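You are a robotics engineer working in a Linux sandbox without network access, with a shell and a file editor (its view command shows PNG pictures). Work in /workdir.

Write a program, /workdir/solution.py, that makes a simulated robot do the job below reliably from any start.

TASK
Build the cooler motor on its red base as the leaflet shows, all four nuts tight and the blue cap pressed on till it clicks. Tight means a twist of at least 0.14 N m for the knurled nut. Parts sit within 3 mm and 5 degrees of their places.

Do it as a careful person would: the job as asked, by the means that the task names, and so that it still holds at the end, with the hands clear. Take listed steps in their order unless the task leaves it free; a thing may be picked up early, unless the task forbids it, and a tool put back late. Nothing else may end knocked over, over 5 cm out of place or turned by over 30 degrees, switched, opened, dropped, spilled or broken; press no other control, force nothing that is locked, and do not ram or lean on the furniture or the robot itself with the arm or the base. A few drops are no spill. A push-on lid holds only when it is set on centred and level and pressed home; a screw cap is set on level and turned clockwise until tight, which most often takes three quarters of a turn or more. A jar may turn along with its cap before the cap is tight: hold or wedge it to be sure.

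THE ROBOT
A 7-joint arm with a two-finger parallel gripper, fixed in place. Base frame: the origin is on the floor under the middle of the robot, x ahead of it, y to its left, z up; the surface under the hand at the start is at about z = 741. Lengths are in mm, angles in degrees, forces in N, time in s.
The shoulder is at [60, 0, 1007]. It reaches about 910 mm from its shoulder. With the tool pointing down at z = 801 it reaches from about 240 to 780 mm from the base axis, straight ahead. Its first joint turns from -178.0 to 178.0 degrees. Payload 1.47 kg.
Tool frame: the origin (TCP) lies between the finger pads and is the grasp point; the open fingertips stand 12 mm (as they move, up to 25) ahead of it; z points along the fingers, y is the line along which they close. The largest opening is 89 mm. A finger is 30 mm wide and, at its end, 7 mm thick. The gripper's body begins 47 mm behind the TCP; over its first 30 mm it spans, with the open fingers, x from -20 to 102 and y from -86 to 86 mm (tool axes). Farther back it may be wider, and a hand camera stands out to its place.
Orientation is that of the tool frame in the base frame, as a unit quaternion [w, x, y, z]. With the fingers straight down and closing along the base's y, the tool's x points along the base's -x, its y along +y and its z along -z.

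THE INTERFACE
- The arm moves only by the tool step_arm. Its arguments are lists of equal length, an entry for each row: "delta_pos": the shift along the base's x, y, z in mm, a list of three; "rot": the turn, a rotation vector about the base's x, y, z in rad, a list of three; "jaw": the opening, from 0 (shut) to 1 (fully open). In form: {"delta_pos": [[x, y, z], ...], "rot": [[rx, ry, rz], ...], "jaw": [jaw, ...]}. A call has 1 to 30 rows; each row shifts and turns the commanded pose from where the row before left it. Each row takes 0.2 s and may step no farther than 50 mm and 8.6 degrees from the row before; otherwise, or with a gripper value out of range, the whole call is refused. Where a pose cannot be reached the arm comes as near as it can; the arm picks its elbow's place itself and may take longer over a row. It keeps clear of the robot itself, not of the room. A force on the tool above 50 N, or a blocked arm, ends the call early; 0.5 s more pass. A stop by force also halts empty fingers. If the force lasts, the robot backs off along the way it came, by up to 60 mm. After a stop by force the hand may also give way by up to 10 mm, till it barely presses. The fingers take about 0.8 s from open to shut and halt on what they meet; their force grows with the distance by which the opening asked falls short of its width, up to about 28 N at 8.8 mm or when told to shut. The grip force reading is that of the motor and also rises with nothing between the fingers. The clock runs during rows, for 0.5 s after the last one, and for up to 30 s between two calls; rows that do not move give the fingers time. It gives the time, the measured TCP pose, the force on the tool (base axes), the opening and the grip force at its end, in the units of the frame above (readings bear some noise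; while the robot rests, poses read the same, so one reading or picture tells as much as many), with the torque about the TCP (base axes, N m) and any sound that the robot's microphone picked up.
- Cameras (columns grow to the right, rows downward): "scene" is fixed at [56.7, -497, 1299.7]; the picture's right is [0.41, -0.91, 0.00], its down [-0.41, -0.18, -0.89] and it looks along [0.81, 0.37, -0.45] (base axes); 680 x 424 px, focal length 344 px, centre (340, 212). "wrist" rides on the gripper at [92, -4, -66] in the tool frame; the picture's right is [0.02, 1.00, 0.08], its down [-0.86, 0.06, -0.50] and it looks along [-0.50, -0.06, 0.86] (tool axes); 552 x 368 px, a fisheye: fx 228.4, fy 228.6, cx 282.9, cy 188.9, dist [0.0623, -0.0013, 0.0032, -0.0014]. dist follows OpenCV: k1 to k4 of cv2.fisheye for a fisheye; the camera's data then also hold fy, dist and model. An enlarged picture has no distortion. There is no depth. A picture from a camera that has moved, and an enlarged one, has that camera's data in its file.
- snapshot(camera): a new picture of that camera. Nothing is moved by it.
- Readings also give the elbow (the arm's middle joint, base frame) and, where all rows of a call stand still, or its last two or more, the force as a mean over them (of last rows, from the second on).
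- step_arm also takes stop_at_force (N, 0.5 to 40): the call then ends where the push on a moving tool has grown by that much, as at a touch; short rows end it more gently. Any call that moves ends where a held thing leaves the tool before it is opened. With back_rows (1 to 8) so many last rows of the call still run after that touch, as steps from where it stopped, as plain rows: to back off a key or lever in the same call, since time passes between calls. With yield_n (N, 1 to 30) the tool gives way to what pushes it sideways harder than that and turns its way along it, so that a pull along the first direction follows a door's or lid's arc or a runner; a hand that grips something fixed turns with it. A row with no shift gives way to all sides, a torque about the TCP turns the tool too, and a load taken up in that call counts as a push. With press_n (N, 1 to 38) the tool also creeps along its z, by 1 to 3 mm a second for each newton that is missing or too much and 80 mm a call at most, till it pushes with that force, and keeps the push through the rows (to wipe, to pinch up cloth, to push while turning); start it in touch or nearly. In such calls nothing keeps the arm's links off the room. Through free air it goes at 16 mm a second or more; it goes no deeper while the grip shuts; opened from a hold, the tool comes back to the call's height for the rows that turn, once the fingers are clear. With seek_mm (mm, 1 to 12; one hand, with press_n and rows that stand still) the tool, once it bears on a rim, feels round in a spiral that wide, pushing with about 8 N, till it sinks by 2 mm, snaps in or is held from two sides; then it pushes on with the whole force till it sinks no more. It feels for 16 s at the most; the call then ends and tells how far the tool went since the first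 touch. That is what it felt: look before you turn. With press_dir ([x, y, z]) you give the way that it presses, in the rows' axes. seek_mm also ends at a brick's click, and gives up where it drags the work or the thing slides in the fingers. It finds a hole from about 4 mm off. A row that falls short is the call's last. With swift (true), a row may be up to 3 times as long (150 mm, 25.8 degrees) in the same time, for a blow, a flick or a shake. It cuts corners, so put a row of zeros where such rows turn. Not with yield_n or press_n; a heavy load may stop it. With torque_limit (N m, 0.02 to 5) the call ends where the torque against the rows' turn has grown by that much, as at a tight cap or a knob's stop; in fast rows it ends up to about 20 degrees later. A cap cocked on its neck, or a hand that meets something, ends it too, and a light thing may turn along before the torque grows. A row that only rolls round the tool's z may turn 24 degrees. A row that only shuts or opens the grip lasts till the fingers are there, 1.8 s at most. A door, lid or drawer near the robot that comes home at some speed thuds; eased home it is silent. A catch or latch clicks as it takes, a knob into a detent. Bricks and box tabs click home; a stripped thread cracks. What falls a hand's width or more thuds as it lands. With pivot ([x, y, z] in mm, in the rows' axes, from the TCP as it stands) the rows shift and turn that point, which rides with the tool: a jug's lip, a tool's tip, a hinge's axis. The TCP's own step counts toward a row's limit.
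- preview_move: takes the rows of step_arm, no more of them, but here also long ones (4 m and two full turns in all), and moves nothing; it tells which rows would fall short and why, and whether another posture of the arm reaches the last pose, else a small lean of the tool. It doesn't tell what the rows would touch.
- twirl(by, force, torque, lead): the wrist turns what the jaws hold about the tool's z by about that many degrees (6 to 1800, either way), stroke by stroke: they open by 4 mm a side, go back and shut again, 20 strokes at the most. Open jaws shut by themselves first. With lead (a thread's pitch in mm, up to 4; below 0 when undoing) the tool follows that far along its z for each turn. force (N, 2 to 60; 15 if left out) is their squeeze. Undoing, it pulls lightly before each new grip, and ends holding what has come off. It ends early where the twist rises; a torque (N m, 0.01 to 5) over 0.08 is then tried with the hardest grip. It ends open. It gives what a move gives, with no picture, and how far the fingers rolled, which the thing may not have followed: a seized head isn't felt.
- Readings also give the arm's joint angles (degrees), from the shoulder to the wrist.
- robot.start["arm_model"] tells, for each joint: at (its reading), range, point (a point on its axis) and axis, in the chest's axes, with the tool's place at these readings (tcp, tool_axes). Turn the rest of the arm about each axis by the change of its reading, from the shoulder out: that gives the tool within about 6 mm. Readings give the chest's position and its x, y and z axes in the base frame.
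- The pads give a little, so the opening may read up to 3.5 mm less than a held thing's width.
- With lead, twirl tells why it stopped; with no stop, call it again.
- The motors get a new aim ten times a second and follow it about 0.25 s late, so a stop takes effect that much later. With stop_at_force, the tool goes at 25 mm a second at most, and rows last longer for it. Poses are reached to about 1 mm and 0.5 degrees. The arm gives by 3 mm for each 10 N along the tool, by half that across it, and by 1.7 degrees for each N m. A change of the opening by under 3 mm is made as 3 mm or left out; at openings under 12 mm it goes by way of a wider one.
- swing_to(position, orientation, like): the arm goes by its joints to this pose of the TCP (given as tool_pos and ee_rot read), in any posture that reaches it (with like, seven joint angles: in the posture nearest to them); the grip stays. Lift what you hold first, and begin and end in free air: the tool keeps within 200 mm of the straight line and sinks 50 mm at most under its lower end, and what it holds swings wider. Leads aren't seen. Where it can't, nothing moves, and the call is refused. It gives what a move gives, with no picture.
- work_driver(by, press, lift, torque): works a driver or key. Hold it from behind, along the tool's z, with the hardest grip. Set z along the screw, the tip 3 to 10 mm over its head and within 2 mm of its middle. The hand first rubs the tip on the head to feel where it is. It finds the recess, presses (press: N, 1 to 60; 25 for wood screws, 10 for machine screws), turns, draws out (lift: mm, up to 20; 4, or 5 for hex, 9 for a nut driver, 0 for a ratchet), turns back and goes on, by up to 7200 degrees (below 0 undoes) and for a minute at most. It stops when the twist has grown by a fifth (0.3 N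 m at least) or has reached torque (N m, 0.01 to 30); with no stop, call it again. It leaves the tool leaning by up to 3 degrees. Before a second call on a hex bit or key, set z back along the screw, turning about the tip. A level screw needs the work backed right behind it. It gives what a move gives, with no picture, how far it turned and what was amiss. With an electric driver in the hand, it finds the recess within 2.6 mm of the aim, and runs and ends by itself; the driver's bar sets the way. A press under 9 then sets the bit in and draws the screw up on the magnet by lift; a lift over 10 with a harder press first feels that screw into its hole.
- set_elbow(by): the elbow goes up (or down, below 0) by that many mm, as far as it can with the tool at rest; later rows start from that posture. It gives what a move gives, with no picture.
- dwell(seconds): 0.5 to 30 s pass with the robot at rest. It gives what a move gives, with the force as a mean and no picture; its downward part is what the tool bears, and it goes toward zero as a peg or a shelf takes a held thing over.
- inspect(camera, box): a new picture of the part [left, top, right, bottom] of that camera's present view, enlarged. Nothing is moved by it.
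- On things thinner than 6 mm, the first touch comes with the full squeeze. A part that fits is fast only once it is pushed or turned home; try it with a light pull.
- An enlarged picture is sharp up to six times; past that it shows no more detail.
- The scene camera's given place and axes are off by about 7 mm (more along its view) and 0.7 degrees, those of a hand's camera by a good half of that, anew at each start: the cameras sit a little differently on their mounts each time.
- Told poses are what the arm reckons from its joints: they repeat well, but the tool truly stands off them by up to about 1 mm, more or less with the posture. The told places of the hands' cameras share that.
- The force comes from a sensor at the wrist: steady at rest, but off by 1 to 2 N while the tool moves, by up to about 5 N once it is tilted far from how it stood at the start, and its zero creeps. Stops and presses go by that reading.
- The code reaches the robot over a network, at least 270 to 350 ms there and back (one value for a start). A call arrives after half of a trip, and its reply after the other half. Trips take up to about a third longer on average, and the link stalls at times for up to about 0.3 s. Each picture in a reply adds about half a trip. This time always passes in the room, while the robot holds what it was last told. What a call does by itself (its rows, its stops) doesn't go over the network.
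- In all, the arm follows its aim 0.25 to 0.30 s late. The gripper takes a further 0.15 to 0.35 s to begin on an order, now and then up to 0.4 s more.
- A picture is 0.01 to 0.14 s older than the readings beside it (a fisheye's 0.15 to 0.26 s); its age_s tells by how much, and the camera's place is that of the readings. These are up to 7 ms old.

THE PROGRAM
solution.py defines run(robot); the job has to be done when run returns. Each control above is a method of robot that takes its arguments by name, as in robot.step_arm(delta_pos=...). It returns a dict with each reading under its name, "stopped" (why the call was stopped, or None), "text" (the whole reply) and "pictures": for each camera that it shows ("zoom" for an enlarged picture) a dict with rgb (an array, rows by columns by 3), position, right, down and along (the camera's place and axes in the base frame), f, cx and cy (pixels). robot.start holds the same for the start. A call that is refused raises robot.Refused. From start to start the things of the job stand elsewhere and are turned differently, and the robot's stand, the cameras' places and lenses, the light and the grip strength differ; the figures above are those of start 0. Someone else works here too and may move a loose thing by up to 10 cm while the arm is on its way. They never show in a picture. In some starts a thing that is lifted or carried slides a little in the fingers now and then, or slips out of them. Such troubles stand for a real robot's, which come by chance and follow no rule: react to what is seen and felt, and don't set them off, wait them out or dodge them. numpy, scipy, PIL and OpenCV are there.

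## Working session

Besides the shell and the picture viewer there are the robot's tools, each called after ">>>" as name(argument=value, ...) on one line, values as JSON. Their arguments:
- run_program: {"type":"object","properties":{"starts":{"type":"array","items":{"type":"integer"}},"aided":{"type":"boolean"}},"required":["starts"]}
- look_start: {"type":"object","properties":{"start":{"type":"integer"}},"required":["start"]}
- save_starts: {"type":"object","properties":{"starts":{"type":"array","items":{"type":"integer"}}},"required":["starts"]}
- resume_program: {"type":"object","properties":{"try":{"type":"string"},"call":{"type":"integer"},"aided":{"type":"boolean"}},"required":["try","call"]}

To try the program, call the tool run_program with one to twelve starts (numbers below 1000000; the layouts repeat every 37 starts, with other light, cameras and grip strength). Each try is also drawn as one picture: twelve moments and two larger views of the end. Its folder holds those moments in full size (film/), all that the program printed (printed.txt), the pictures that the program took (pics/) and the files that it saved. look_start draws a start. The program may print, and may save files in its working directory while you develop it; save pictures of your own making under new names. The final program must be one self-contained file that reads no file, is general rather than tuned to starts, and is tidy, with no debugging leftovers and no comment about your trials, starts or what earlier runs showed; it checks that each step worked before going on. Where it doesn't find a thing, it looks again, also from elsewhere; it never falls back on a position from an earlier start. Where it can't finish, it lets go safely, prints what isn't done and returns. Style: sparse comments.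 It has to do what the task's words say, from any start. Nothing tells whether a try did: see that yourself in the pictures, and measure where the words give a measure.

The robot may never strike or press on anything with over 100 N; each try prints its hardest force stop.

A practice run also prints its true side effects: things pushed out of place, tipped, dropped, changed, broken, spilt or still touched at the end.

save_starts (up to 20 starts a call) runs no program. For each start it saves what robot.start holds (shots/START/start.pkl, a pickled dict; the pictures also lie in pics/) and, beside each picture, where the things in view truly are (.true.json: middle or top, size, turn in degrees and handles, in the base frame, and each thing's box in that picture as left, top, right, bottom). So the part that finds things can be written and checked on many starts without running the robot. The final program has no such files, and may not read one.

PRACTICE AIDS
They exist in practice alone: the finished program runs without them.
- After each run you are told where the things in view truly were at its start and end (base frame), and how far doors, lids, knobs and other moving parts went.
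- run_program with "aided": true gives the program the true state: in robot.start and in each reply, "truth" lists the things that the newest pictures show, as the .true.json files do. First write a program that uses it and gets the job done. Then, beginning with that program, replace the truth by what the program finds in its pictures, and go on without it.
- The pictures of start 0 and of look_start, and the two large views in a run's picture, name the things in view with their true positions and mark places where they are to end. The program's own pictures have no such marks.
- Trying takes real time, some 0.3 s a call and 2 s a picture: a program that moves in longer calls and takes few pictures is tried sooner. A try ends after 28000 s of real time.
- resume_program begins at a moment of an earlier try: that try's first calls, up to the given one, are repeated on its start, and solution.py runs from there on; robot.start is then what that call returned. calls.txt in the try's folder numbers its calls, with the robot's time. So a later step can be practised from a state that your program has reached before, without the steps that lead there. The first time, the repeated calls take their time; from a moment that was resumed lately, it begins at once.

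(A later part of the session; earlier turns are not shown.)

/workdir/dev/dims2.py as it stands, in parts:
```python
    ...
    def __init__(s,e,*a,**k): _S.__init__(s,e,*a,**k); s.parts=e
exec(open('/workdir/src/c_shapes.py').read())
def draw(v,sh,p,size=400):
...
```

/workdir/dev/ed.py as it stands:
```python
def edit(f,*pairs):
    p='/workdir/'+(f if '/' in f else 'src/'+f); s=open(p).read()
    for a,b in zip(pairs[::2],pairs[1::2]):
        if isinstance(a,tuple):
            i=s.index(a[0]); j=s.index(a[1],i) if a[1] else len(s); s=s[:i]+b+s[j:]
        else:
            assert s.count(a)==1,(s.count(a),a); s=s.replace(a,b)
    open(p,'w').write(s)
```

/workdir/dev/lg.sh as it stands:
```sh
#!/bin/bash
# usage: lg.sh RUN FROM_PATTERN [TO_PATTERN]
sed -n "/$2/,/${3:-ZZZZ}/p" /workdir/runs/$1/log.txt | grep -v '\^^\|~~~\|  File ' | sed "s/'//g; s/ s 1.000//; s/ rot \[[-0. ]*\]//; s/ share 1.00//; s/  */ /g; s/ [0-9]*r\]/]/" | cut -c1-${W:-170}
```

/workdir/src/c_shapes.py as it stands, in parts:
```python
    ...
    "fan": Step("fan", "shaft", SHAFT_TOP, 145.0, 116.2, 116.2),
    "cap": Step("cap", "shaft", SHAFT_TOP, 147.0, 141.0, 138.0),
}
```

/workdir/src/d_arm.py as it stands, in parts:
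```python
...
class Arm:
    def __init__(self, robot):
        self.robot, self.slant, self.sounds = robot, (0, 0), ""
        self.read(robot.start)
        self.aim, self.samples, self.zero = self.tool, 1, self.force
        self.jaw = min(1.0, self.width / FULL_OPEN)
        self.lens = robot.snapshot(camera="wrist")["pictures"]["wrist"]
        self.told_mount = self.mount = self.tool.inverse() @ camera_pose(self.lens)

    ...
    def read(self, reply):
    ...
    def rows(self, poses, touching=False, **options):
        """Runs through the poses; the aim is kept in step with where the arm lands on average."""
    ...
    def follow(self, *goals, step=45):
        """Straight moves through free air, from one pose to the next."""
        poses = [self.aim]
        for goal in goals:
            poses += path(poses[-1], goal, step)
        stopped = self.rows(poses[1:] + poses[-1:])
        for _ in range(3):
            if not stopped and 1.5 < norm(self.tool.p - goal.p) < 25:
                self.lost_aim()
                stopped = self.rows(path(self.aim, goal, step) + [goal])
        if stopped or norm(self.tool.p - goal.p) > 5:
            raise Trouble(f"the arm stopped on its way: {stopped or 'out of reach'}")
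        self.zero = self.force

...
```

```bash
cd /workdir && for s in 6 10 5 9 1; do echo "--- $s"; dev/lg.sh 018_start$s . | grep -B3 -A2 'left the tool' | grep -v '#.*spot\|^--' | cut -c1-150 | head -40; done
```

```text
--- 6
[64 137s] grip 30.0 27.9 [ 0.2 -0.8 0.3] [-0.95 -0.05 29.34]
[65 137s] #3 hand bearing score 0.86 share 0.97 d(tool) [ 0.38 -0.25 -0.3 ] rot [ 0. -0.01 -0. ]
[67 145s] * {stopped: stopped in row 16: the held thing left the tool; the commanded pose is, heard: thud}
[67 145s] TROUBLE the arm stopped on its way: stopped in row 16: the held thing left the tool; the commanded pose is now the measured one
[88 177s] things [(board, 575, 112, 0.85), (stand, 489, -343, 0.97), (fan, 641, -248, 0.66), (stator, 511, -214, 0.73), (bracket, 821, -314, 0.84), (b
[88 177s] pick bearing [773.6 167.94 731.78] 0 1.0 13.243 12 False
[148 334s] grip 12.0 27.9 [ 0.2 -0.4 -0.1] [-0.33 0.01 39.79]
[149 334s] #17 hand spacer score 0.72 share 0.75 d(tool) [-0.47 -0.32 0.06] rot [-0.02 -0.72 -0. ]
[151 340s] * {stopped: stopped in row 7: the held thing left the tool; the commanded pose is , heard: thud}
[151 340s] TROUBLE the arm stopped on its way: stopped in row 7: the held thing left the tool; the commanded pose is now the measured one
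[172 372s] things [(board, 575, 112, 0.84), (stand, 489, -343, 0.97), (fan, 641, -248, 0.66), (stator, 511, -214, 0.71), (bracket, 821, -313, 0.85), (
[172 372s] pick spacer [570.29 76.37 741.33] 0 8.062 18.511 0 False
[356 840s] #60 hand rotor score 0.50 d(tool) [-0.63 -0.05 1.67] rot [-0.03 -1.37 -0. ]
[357 840s] #61 hand rotor score 0.52 d(tool) [-1.49 0.06 2.22] rot [ 0. -2.27 0. ]
[357 840s] SLID [-1.49 0.06 2.22] [ 0. -2.27 0. ] 0.522 0.373
[360 850s] * {stopped: stopped in row 7: the held thing left the tool; the commanded pose is }
[380 882s] things [(board, 576, 112, 0.88), (stand, 489, -343, 0.96), (fan, 641, -248, 0.68), (bracket, 821, -314, 0.83), (bearing, 539, 17, 0.91), (n
[380 882s] TROUBLE no rotor is found within reach
--- 10
[63 139s] grip 29.6 28.0 [0.3 0.1 0.4] [-12.69 0. 27.92]
[64 139s] #3 hand bearing score 0.87 share 0.97 d(tool) [-0.16 -0.06 0.2 ] rot [ 0.01 -0.05 -0. ]
[67 150s] * {stopped: stopped in row 6: the held thing left the tool; the commanded pose is , heard: thud}
[67 150s] TROUBLE the arm stopped on its way: stopped in row 6: the held thing left the tool; the commanded pose is now the measured one
[88 186s] things [(board, 596, 104, 0.85), (stand, 449, -243, 0.62), (fan, 749, -198, 0.96), (stator, 598, -226, 0.87), (bracket, 736, -423, 0.87), (r
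[88 186s] pick bearing [623.44 324.09 731.11] 0 13.0 29.907 0 False
[158 360s] grip 12.0 28.0 [-0.1 0. 0.2] [-0.44 -0.04 40.26]
[159 360s] #19 hand spacer score 0.75 share 0.76 d(tool) [-0.31 -0.05 0.1 ] rot [ 0. -0.65 -0. ]
[161 366s] * {stopped: stopped in row 7: the held thing left the tool; the commanded pose is , heard: thud}
[161 366s] TROUBLE the arm stopped on its way: stopped in row 7: the held thing left the tool; the commanded pose is now the measured one
[182 398s] things [(board, 596, 104, 0.85), (stand, 448, -243, 0.65), (fan, 749, -198, 0.95), (stator, 597, -226, 0.86), (bracket, 736, -423, 0.87), (
[182 398s] pick spacer [630.69 90.6 740.37] 0 7.823 29.02 0 False
[232 542s] grip 12.0 28.7 [0.4 0.1 0. ] [-0.67 0.01 39.99]
[233 542s] #36 hand spacer score 0.67 share 0.76 d(tool) [-0.06 -0.04 -0.08] rot [-0.08 -0.51 -0. ]
[235 548s] * {stopped: stopped in row 11: the held thing left the tool; the commanded pose is, heard: thud}
[235 548s] TROUBLE the arm stopped on its way: stopped in row 11: the held thing left the tool; the commanded pose is now the measured one
[256 580s] things [(board, 596, 104, 0.89), (stand, 449, -243, 0.66), (fan, 749, -198, 0.95), (stator, 597, -226, 0.86), (bracket, 736, -423, 0.87), (
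[256 580s] pick spacer [613.12 115.63 740.37] 0 8.175 31.807 0 False
[306 722s] grip 11.1 28.0 [0.6 0.6 0. ] [ -1.55 -0.11 115.69]
[307 722s] #52 hand rotor score 0.45 share 0.89 d(tool) [-1.56 -0.19 -0.5 ] rot [ 0.06 -0.86 -0. ]
[308 724s] * {stopped: stopped in row 6: the held thing left the tool; the commanded pose is }
[308 724s] TROUBLE the arm stopped on its way: stopped in row 6: the held thing left the tool; the commanded pose is now the measured one
[329 757s] things [(board, 596, 104, 0.89), (stand, 448, -242, 0.64), (fan, 749, -198, 0.67), (bracket, 736, -423, 0.86), (rotor, 448, -243, 0.53), (b
[329 757s] pick rotor [ 448.05 -242.86 731.11] 0 13.0 -32.04 0 False
[491 1123s] grip 29.6 27.7 [ 0.4 0.3 -0.2] [-12.33 0.03 27.13]
[492 1123s] #101 hand bearing score 0.85 share 0.97 d(tool) [-0.48 -0.06 0.43] rot [-0.01 -0.07 0. ]
[496 1134s] #102 hand bearing score 0.86 share 0.96 d(tool) [-0.02 0.03 -0.06] rot [0. 0.05 0. ]
[497 1139s] * {stopped: stopped in row 14: the held thing left the tool; the commanded pose is}
[497 1139s] set down [ 626.4 -252.18 731.11] [ 1.18 -0.87 7.59] [-18.3, 38.4, -6.2, 101.4, 7.5, 28.8, -5.1] [ 0.1 0.6 -0.2]
[500 1145s] pick bearing [ 626.4 -252.18 731.11] 0 13.0 -24.0 0 False
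[561 1287s] push [-2.4 -0.2 27.1] [ 0. 0.4 -51.6] [ -5.99 0.73 -22.4 ]
[562 1289s] push [-0.9 1. 33.5] [ 0.2 1.3 -52.1] [ -8.4 -0.02 -27.9 ]
[563 1291s] push [-4.7 1.3 42.9] [ 0.2 1.1 -52. ] [-10.04 0.68 -33.95]
[564 1293s] * {stopped: stopped in row 4: the held thing left the tool; the commanded pose is }
[568 1299s] #110 fitted bearing score 0.39 d(tool) [-0.36 -0.43 -1.2 ]
[568 1299s] seat 142.994 -0.35 1.202 
--- 5
--- 9
[391 815s] push [-3.8 0.7 37.1] [ -0.8 0.5 -52.3] [ -8.51 -1.83 -27.7 ]
[392 817s] push [-1.5 0.3 40.3] [ -0.9 0.2 -52.3] [-10.39 -1.42 -31.13]
[393 818s] push [-0.8 -0.3 41.2] [ -0.9 0.2 -52.3] [-11.13 -1.37 -32.33]
[395 821s] * {stopped: stopped in row 2: the held thing left the tool; the commanded pose is }
[395 821s] TROUBLE the arm stopped on its way: stopped in row 2: the held thing left the tool; the commanded pose is now the measured one
[416 854s] things [(board, 562, 238, 0.75), (stand, 599, -281, 0.95), (fan, 810, -213, 0.96), (nut, 687, 239, 0.96), (nut, 739, 270, 0.93), (nut, 632,
[416 854s] TROUBLE no bearing is found within reach
--- 1
```

```bash
cd /workdir && cat dev/common.py; ls runs/018_start6 runs/018_start10; grep -n "left the tool\|stopped" runs/018_start10/calls.txt | head -5; sed -n 60,66p runs/018_start10/calls.txt | cut -c1-300; du -sh runs
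```

```text
import glob,pickle,sys,json,time
for f in sorted(glob.glob('/workdir/src/*.py')): exec(compile(open(f).read(),f,'exec'))
np.set_printoptions(suppress=True,precision=2,linewidth=170)
def P_(d): return Pose(d['p'],d['R'],d.get('s',1))
def load_survey(i):
    f=sorted(glob.glob(f'/workdir/runs/*_start{i}/survey.pkl'))[-1]
    log,truth=pickle.load(open(f,'rb')); V={}
    for tag,pic,tool,mount,w,rd in log:
        v=View(pic,P_(tool),P_(mount),w); v.read=P_(rd); V.setdefault(tag,[]).append(v)
    return V,truth
def mosaic(views,z,res=1.0):
    X,Y=np.meshgrid(np.arange(1000,350,-res),np.arange(560,-560,-res),indexing='ij')
    P=np.stack([X,Y,0*X+z],-1); out=np.zeros(X.shape+(3,),'f4'); best=np.full(X.shape,1e9)
    for v in views:
        d=np.linalg.norm(P[...,:2]-v.camera.p[:2],axis=-1); ok=v.shows(P)&(d<best)
        out[ok]=sample(v.rgb,v.project(P))[ok]; best[ok]=d[ok]
    return out.astype('u1')
def draw(v,sh,p,size=400,full=False):
    im=cv2.resize(v.rgb.astype('u1'),None,fx=2,fy=2,interpolation=cv2.INTER_CUBIC)
    uv=sh.seen_in(v,p)[1]
    if len(uv)<3: full=True
    for u in uv: cv2.circle(im,tuple(np.round((u*2+.5)*8).astype(int).tolist()),20,(0,255,0),-1,cv2.LINE_AA,3)
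    if full: return cv2.resize(im,(size,size),interpolation=cv2.INTER_AREA)
    c=np.clip((uv.min(0)+uv.max(0)),0,1100); h=(uv.max(0)-uv.min(0)).max()*1.25
    return cv2.resize(cv2.getRectSubPix(im,(int(2*h),int(2*h)),tuple(c.tolist())),(size,size),interpolation=cv2.INTER_AREA)
def sheet(ims,cols,out='/workdir/pics/a.png'):
    ims=list(ims)
    while len(ims)%cols: ims.append(np.zeros_like(ims[0]))
    cv2.imwrite(out,np.vstack([np.hstack(ims[i:i+cols]) for i in range(0,len(ims),cols)])[...,::-1])
def log(*a): print(*a)
runs/018_start10:
calls.txt
film
film.png
kept.pkl
leaflet.png
log.txt
notes.pkl
pics
printed.txt
solution.py
states.pkl

runs/018_start6:
calls.txt
film
film.png
leaflet.png
log.txt
pics
printed.txt
solution.py
60 133.9 s step_arm
61 135.9 s step_arm
62 136.5 s inspect
63 138.8 s step_arm
64 139.4 s inspect
65 142.3 s step_arm
66 148.1 s step_arm
2.5G	runs
```

```bash
cd /workdir && python3 - <<'E'
import cv2,glob,numpy as np
ims=[]
for s in (1,5,6,7,9,10):
    im=cv2.imread(f'runs/018_start{s}/leaflet.png'); print(im.shape)
    im=cv2.resize(im,(640,480),interpolation=cv2.INTER_CUBIC); cv2.putText(im,str(s),(5,25),0,1,(0,0,255),2); ims.append(im)
cv2.imwrite('pics/a.png',np.vstack([np.hstack(ims[:3]),np.hstack(ims[3:])]))
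E
df -h /workdir | tail -1
```

```text
(424, 680, 3)
/dev/vda        252G  3.9G   78G   5% /[ WARN:0@0.030] global loadsave.cpp:275 findDecoder imread_('runs/018_start5/leaflet.png'): can't open/read file: check file path/integrity
Traceback (most recent call last):
  File "<stdin>", line 4, in <module>
AttributeError: 'NoneType' object has no attribute 'shape'
```

View /workdir/pics/a.png

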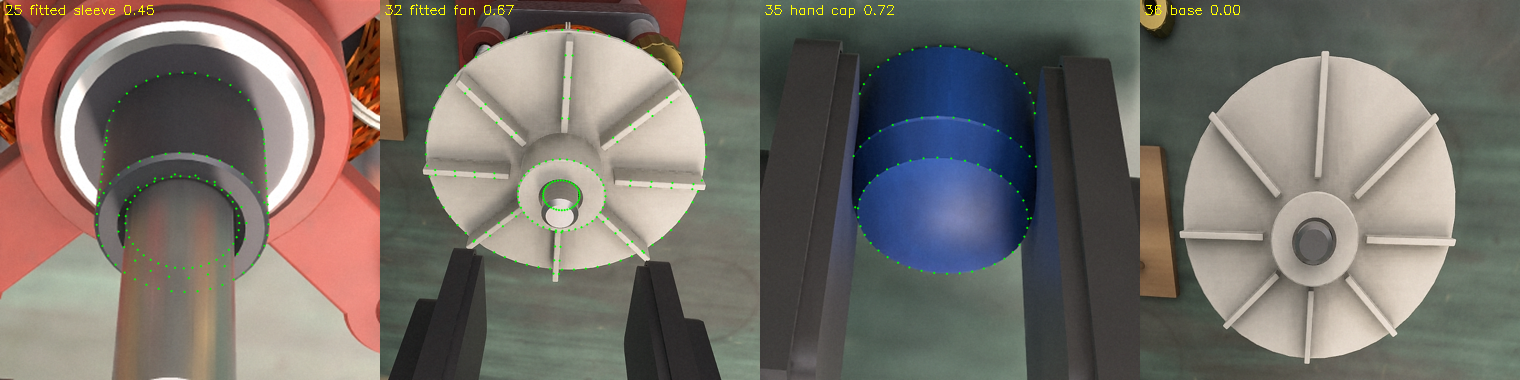

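```bash
cd /workdir && python3 - <<'E'
import cv2,glob,numpy as np
ims=[]
for f in sorted(glob.glob('runs/018_start*/leaflet.png')):
    im=cv2.imread(f); cv2.putText(im,f[9:16],(5,25),0,1,(0,0,255),2); ims.append(im)
while len(ims)<6: ims.append(ims[0]*0)
cv2.imwrite('pics/a.png',np.vstack([np.hstack(ims[:3]),np.hstack(ims[3:6])]))
E
```

```text
(no output)
```

View /workdir/pics/a.png

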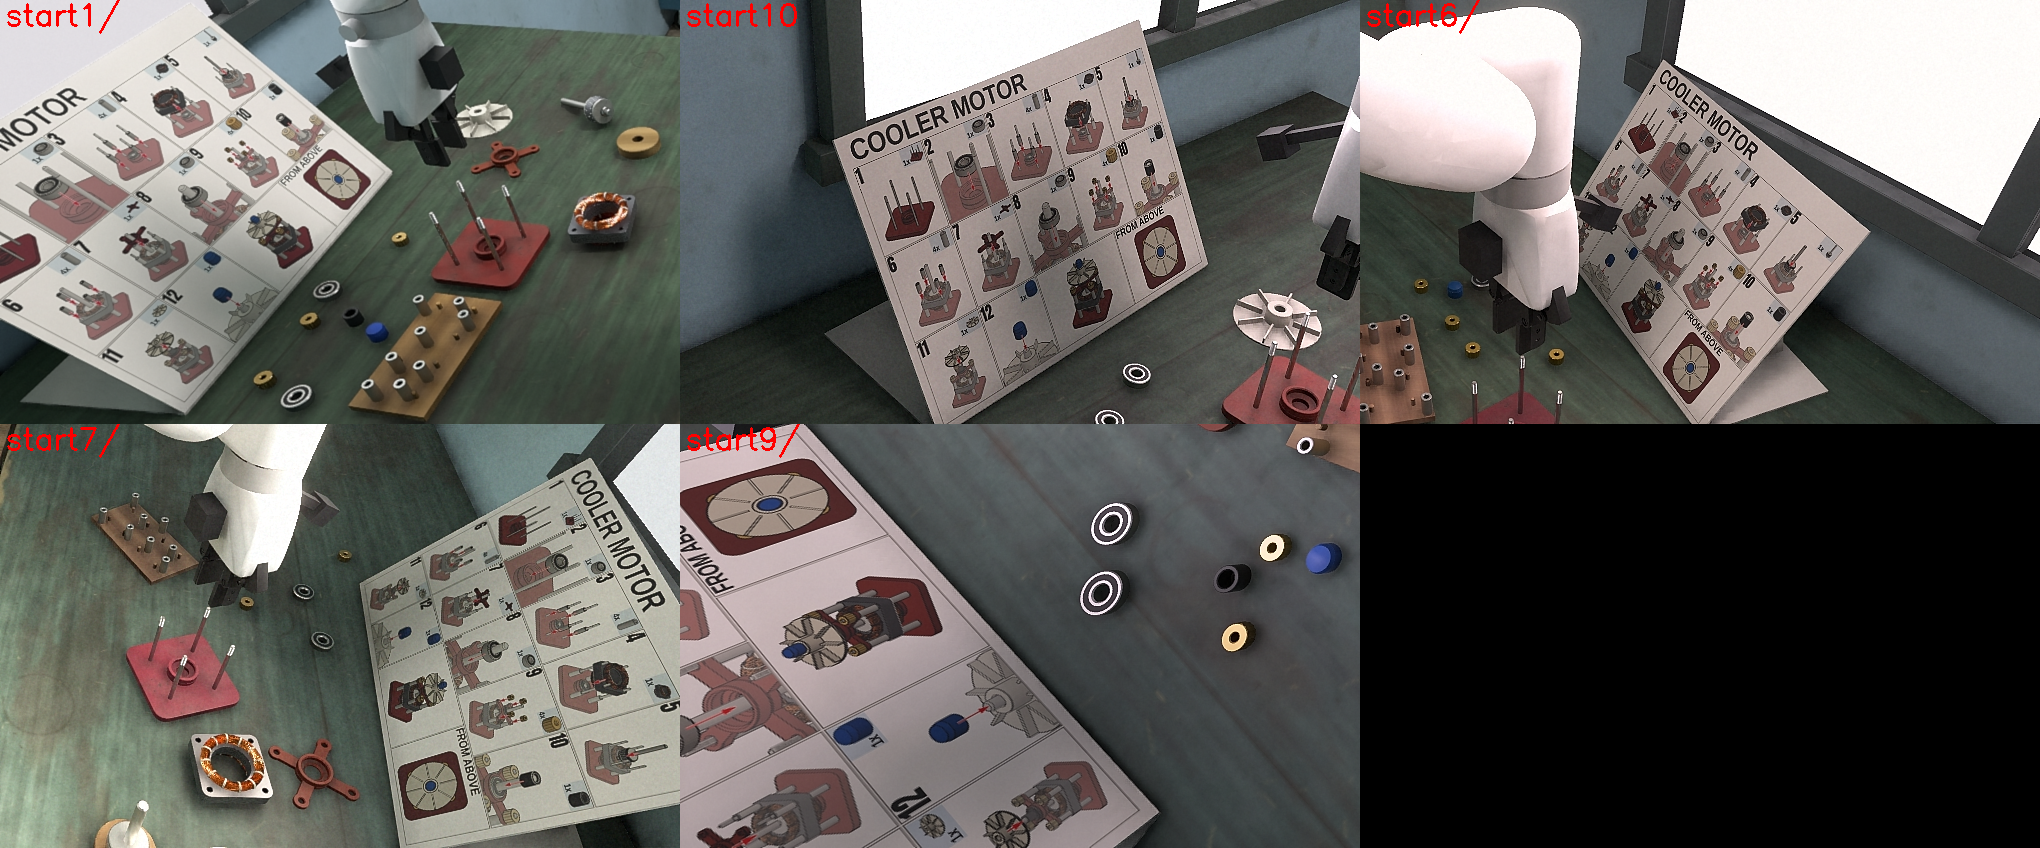

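```bash
cd /workdir && ls runs/018_start6/pics | wc -l; ls runs/018_start6/pics | tail -30 | tr '\n' ' '; ls runs/018_start6/film; cat runs/018_start6/pics/$(ls runs/018_start6/pics | grep json | tail -1) | head -c 700; W=700 dev/lg.sh 018_start6 . | grep things | sed 's/.*(nut/(nut/'
```

```text
302
444_zoom.json 444_zoom.png 445_zoom.json 445_zoom.png 447_zoom.json 447_zoom.png 448_zoom.json 448_zoom.png 455_zoom.json 455_zoom.png 457_zoom.json 457_zoom.png 458_zoom.json 458_zoom.png 460_zoom.json 460_zoom.png 461_zoom.json 461_zoom.png 463_zoom.json 463_zoom.png 464_zoom.json 464_zoom.png 466_zoom.json 466_zoom.png 467_zoom.json 467_zoom.png 469_zoom.json 469_zoom.png 470_zoom.json 470_zoom.png 00_0s.png
01_35s.png
02_68s.png
03_120s.png
04_153s.png
05_225s.png
06_294s.png
07_364s.png
08_478s.png
09_594s.png
10_805s.png
11_1007s.png
{"position": [526.0, 284.3, 1146.9], "right": [0.0648, -0.9961, -0.0601], "down": [-0.9805, -0.0748, 0.1816], "along": [-0.1853, 0.0471, -0.9815], "f": 599.9, "cx": 493.9, "cy": 424.4, "age_s": 0.15}(nut, 678, 72, 0.94), (cap, 732, 176, 0.53), (spacer, 509, 59, 0.93), (spacer, 572, 26, 0.9), (spacer, 604, 103, 0.89), (spacer, 593, 161, 0.89), (spacer, 632, 148, 0.89), (spacer, 571, 77, 0.88), (spacer, 557, 101, 0.88), (spacer, 549, 132, 0.87), (sleeve, 826, 230, 0.7), (rotor, 552, -375, 0.57, 100)] {}
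(nut, 678, 73, 0.93), (cap, 732, 176, 0.52), (spacer, 572, 26, 0.93), (spacer, 509, 59, 0.92), (spacer, 571, 77, 0.9), (spacer, 604, 103, 0.9), (spacer, 593, 161, 0.89), (spacer, 632, 148, 0.88), (spacer, 556, 101, 0.87), (spacer, 549, 132, 0.87), (sleeve, 826, 230, 0.7), (rotor, 552, -375, 0.57, 100)] {}
(nut, 678, 73, 0.94), (cap, 733, 176, 0.75), (spacer, 572, 26, 0.94), (spacer, 604, 103, 0.9), (spacer, 593, 161, 0.89), (spacer, 549, 132, 0.87), (spacer, 632, 148, 0.87), (spacer, 570, 76, 0.86), (spacer, 513, -259, 0.56), (spacer, 466, -215, 0.49), (sleeve, 826, 230, 0.69), (rotor, 552, -375, 0.56, 100)] {}
(nut, 678, 72, 0.93), (cap, 732, 176, 0.74), (spacer, 604, 103, 0.89), (spacer, 549, 132, 0.86), (sleeve, 826, 230, 0.7), (rotor, 499, 230, 0.44, 100), (spacer, 845, -353, 0.51, 90), (spacer, 840, -300, 0.5, 90)] {}
(nut, 678, 73, 0.93), (cap, 732, 176, 0.53), (spacer, 604, 103, 0.89), (spacer, 549, 133, 0.86), (spacer, 793, -275, 0.46), (sleeve, 826, 230, 0.71), (spacer, 842, -301, 0.5, 90)] {rotor: 1}
(nut, 678, 72, 0.93), (cap, 733, 176, 0.77), (spacer, 604, 103, 0.89), (spacer, 549, 132, 0.87), (spacer, 793, -275, 0.47), (sleeve, 826, 230, 0.71), (spacer, 840, -300, 0.53, 90)] {rotor: 1}
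```

View /workdir/runs/018_start6/film.png

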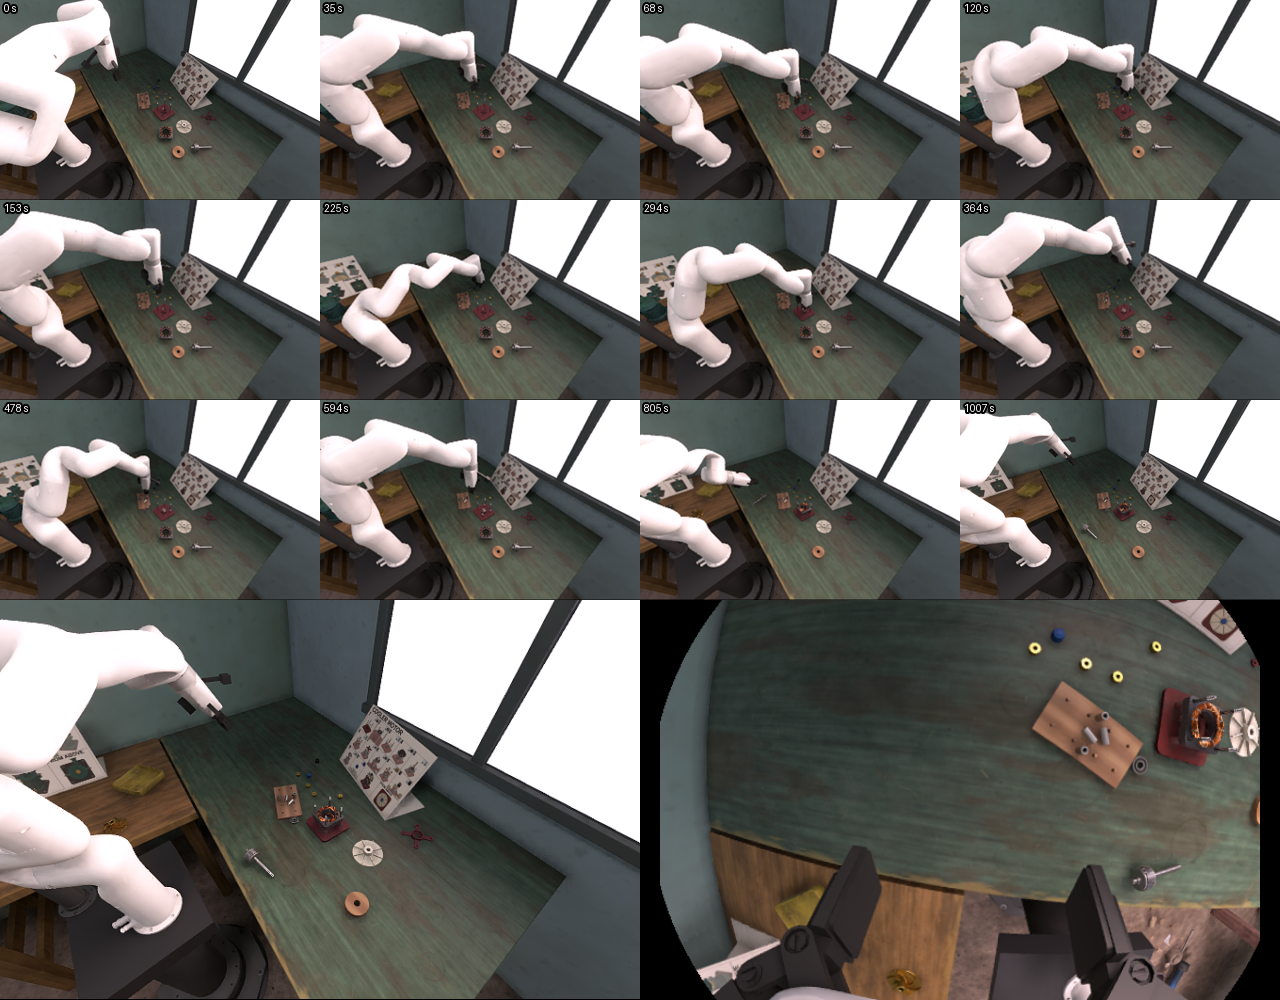

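```bash
cd /workdir && cat > /tmp/e.py <<'E'
exec(open('/workdir/dev/ed.py').read())
edit('c_shapes.py','141.0, 138.0)','141.0, 136.8)')
edit('d_arm.py',
'''        stopped = self.rows(poses[1:] + poses[-1:])
''','''        stopped = self.rows(poses[1:] + poses[-1:])
        if stopped and "left the tool" in stopped and not self.carrying:
            return self.follow(*goals[-1:], step=step)
''',
'''self.robot, self.slant, self.sounds = robot, (0, 0), ""''','''self.robot, self.slant, self.sounds, self.carrying = robot, (0, 0), "", False''')
E
W=200 dev/lg.sh 018_start6 '===== rotor' | head -50
```

```text
[301 684s] ===== rotor None
[301 684s] pick rotor [ 551.75 -375.23 760.03] 100 -87.347 324.717 0 False
[303 689s] #53 spot rotor score 0.52 share 0.94 d(tool) [ 1.35 -0.16 -0. ] rot [-0. -0. -0.69]
[307 697s] #54 spot rotor score 0.42 share 0.61 d(tool) [-4.61 -1.9 -0. ] rot [ 0. -0. -0.21]
[308 700s] grip 11.2 27.8 [ 0.8 -0.6 -0.1] [-67.15 -0. 1.06]
[309 700s] #55 hand rotor score 0.14 share 0.51 d(tool) [-1.1 0.39 0.09] rot [ 0. 0.01 -0. ]
[315 718s] #56 hand rotor score 0.14 share 0.51 d(tool) [-0.04 -0.65 0.24] rot [-0. -0.18 -0. ]
[316 724s] set down [502.85 209.12 760.03] [-0.42 -0.08 0.48] [36.2, 16.0, -5.6, 136.0, 3.5, 28.1, -142.1] [ 0.8 0. -2.5]
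[318 728s] pick rotor [502.85 209.12 760.03] 100 -143.334 -9.988 55 True
[320 737s] TROUBLE swing_to was refused: it found no way there; nothing moved
[341 770s] things [(board, 575, 112, 0.86), (stand, 488, -343, 0.97), (fan, 641, -248, 0.66), (bracket, 821, -314, 0.84), (bearing, 538, 17, 0.91), (nut, 703, 212, 0.96), (nut, 749, -4, 0.94), (nut, 6
[341 770s] pick rotor [499.08 229.8 760.03] 100 -143.111 0.078 55 True
[343 805s] #57 spot rotor score 0.49 share 0.92 d(tool) [0.35 0.82 0.5 ] rot [-2.4 0. 1.68]
[347 814s] #58 spot rotor score 0.41 d(tool) [-0.09 0.2 -0.13] rot [ 0.22 0. -0.16]
[348 817s] grip 11.5 27.4 [ 0.9 0. -0.4] [42.67 -0. 66.09]
[349 817s] #59 hand rotor score 0.37 d(tool) [-0.3 -0.1 -0.67] rot [-0.02 0.44 -0. ]
[351 827s] TROUBLE swing_to was refused: it found no way there; nothing moved
[356 840s] #60 hand rotor score 0.50 d(tool) [-0.63 -0.05 1.67] rot [-0.03 -1.37 -0. ]
[357 840s] #61 hand rotor score 0.52 d(tool) [-1.49 0.06 2.22] rot [ 0. -2.27 0. ]
[357 840s] SLID [-1.49 0.06 2.22] [ 0. -2.27 0. ] 0.522 0.373
[360 850s] * {stopped: stopped in row 7: the held thing left the tool; the commanded pose is }
[380 882s] things [(board, 576, 112, 0.88), (stand, 489, -343, 0.96), (fan, 641, -248, 0.68), (bracket, 821, -314, 0.83), (bearing, 539, 17, 0.91), (nut, 703, 213, 0.96), (nut, 690, 128, 0.94), (nut, 
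[380 882s] TROUBLE no rotor is found within reach
[401 944s] things [(board, 575, 112, 0.88), (stand, 489, -343, 0.97), (fan, 641, -248, 0.91), (bracket, 821, -314, 0.83), (bearing, 538, 17, 0.91), (nut, 703, 212, 0.96), (nut, 690, 128, 0.94), (nut, 
[401 944s] TROUBLE no rotor is found within reach
```

```bash
cd /workdir && python3 - <<'E'
import pickle,numpy as np
np.set_printoptions(suppress=True,precision=2)
s=pickle.load(open('shots/0/start.pkl','rb')); m=s['arm_model']
print(m if not isinstance(m,dict) else {k:v for k,v in m.items()})
E
W=200 dev/lg.sh 018_start1 '===== rotor' '===== upper' | head -30
```

```text
{'at': [72.15, -49.15, -45.41, 126.64, -32.57, 91.99, -142.66], 'range': [[-175.0, 175.0], [-116.0, 118.0], [-175.0, 175.0], [-3.0, 181.0], [-175.0, 175.0], [-95.0, 178.0], [-175.0, 175.0]], 'point': [[60.0, 0.0, 0.0], [60.0, 0.0, 0.0], [-7.9, -211.0, 191.7], [35.1, -199.5, 219.5], [330.8, -26.8, 297.0], [330.8, -26.8, 297.0], [391.4, 19.4, 200.1]], 'axis': [[0.0, 0.0, 1.0], [-0.9519, 0.3065, 0.0], [-0.2318, -0.72, 0.6541], [-0.5255, 0.6586, 0.5386], [0.7952, 0.6053, 0.0358], [-0.6057, 0.7957, 0.0008], [0.0004, 0.0013, -1.0]], 'slides': [False, False, False, False, False, False, False], 'tcp': [391.4, 19.5, 50.3], 'tool_axes': [[-1.0, 0.001, -0.0004], [0.001, 1.0, 0.0013], [0.0004, 0.0013, -1.0]]}
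[196 433s] ===== rotor None
[196 433s] pick rotor [ 548.08 -328.59 771.15] 100 -87.411 330.989 0 False
[198 438s] #41 spot rotor score 0.53 share 0.92 d(tool) [ 0.2 2.01 -0.01] rot [-0. -0. -1.05]
[202 447s] #42 spot rotor score 0.48 share 0.59 d(tool) [ 0.44 -2.48 0.01] rot [0. 0. 0.09]
[203 450s] grip 11.3 27.7 [-0.4 -0.2 0.1] [-63.27 0. 0.8 ]
[204 450s] #43 hand rotor score 0.23 share 0.51 d(tool) [ 0.18 0.07 -0.41] rot [0.01 0.04 0. ]
[208 463s] #44 hand rotor score 0.50 share 0.51 d(tool) [ 0.08 0.25 -0.12] rot [-0.01 -0.01 -0. ]
[209 468s] set down [ 544.51 -491.53 771.15] [-0.9 0.47 -0.25] [-47.2, 46.4, 6.9, 82.4, -6.5, 51.5, -136.3] [-0.5 -0.3 -2.6]
[211 472s] pick rotor [ 544.51 -491.53 771.15] 100 -143.324 -81.998 55 True
[215 483s] #45 spot rotor score 0.68 share 0.84 d(tool) [0.07 1.96 0.1 ] rot [-0.49 0. 0.34]
[220 493s] #46 spot rotor score 0.40 share 0.99 d(tool) [ 0.13 -0.08 0.18] rot [-0.03 0. 0.02]
[221 495s] grip 11.3 28.5 [-1.3 0. 0.5] [44.36 0. 67.19]
[222 495s] #47 hand rotor score 0.47 d(tool) [-0.82 -0.31 0.25] rot [-0.14 -1.28 -0. ]
[227 510s] #48 hand rotor score 0.42 d(tool) [-1.64 0.35 1.16] rot [0.02 0.07 0. ]
[228 510s] #49 hand rotor score 0.33 share 0.88 d(tool) [ 2.99 -2.9 3.63] rot [0.02 9.34 0. ]
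[228 510s] SLID [-1.64 0.35 1.16] [0.02 0.07 0. ] 0.416 0.469
[232 524s] set down [ 485.5 -279.57 743.37] [0.01 0.48 1.38] [-58.2, 57.9, 24.4, 61.9, 4.7, 101.6, 35.3] [-0.2 -0.4 -3.3]
[234 528s] pick rotor [ 485.5 -279.57 743.37] 0 13.0 -33.306 0 False
[237 535s] #50 spot rotor score 0.78 d(tool) [ 1.1 0. -0. ] rot [ 0. -0. 0.01]
[241 544s] #51 spot rotor score 0.70 d(tool) [-0.54 0.33 -0. ]
[242 546s] grip 11.6 28.4 [-0.4 -0.9 0. ] [ -0.17 0.05 120.26]
[243 546s] #52 hand rotor score 0.68 share 0.90 d(tool) [ 0.31 0.4 -0.33] rot [-0.22 -0.04 -0. ]
[247 556s] #53 base score 0.70 d(tool) [-0.1 -0. -0. ] rot [ 0. -0. -0.04]
[248 556s] #54 hand rotor score 0.64 share 0.90 d(tool) [ 0.31 -0.1 -0.19] rot [0.01 0.05 0. ]
[250 563s] down 46.0 46.348 [0.04 0.13] [0. 0.2 0. ]
[251 566s] down 26.0 26.02 [-0.21 -0.27] [0. 0. 0.]
[252 567s] down 18.9 19.508 [0.29 0.13] [-0.1 -0.2 0.9]
[255 572s] #55 fitted rotor score 0.63 d(tool) [-0.01 0.05 -1.33]
[255 572s] seat 19.508 None 1.327 
[256 574s] ===== upper spacer 0
```

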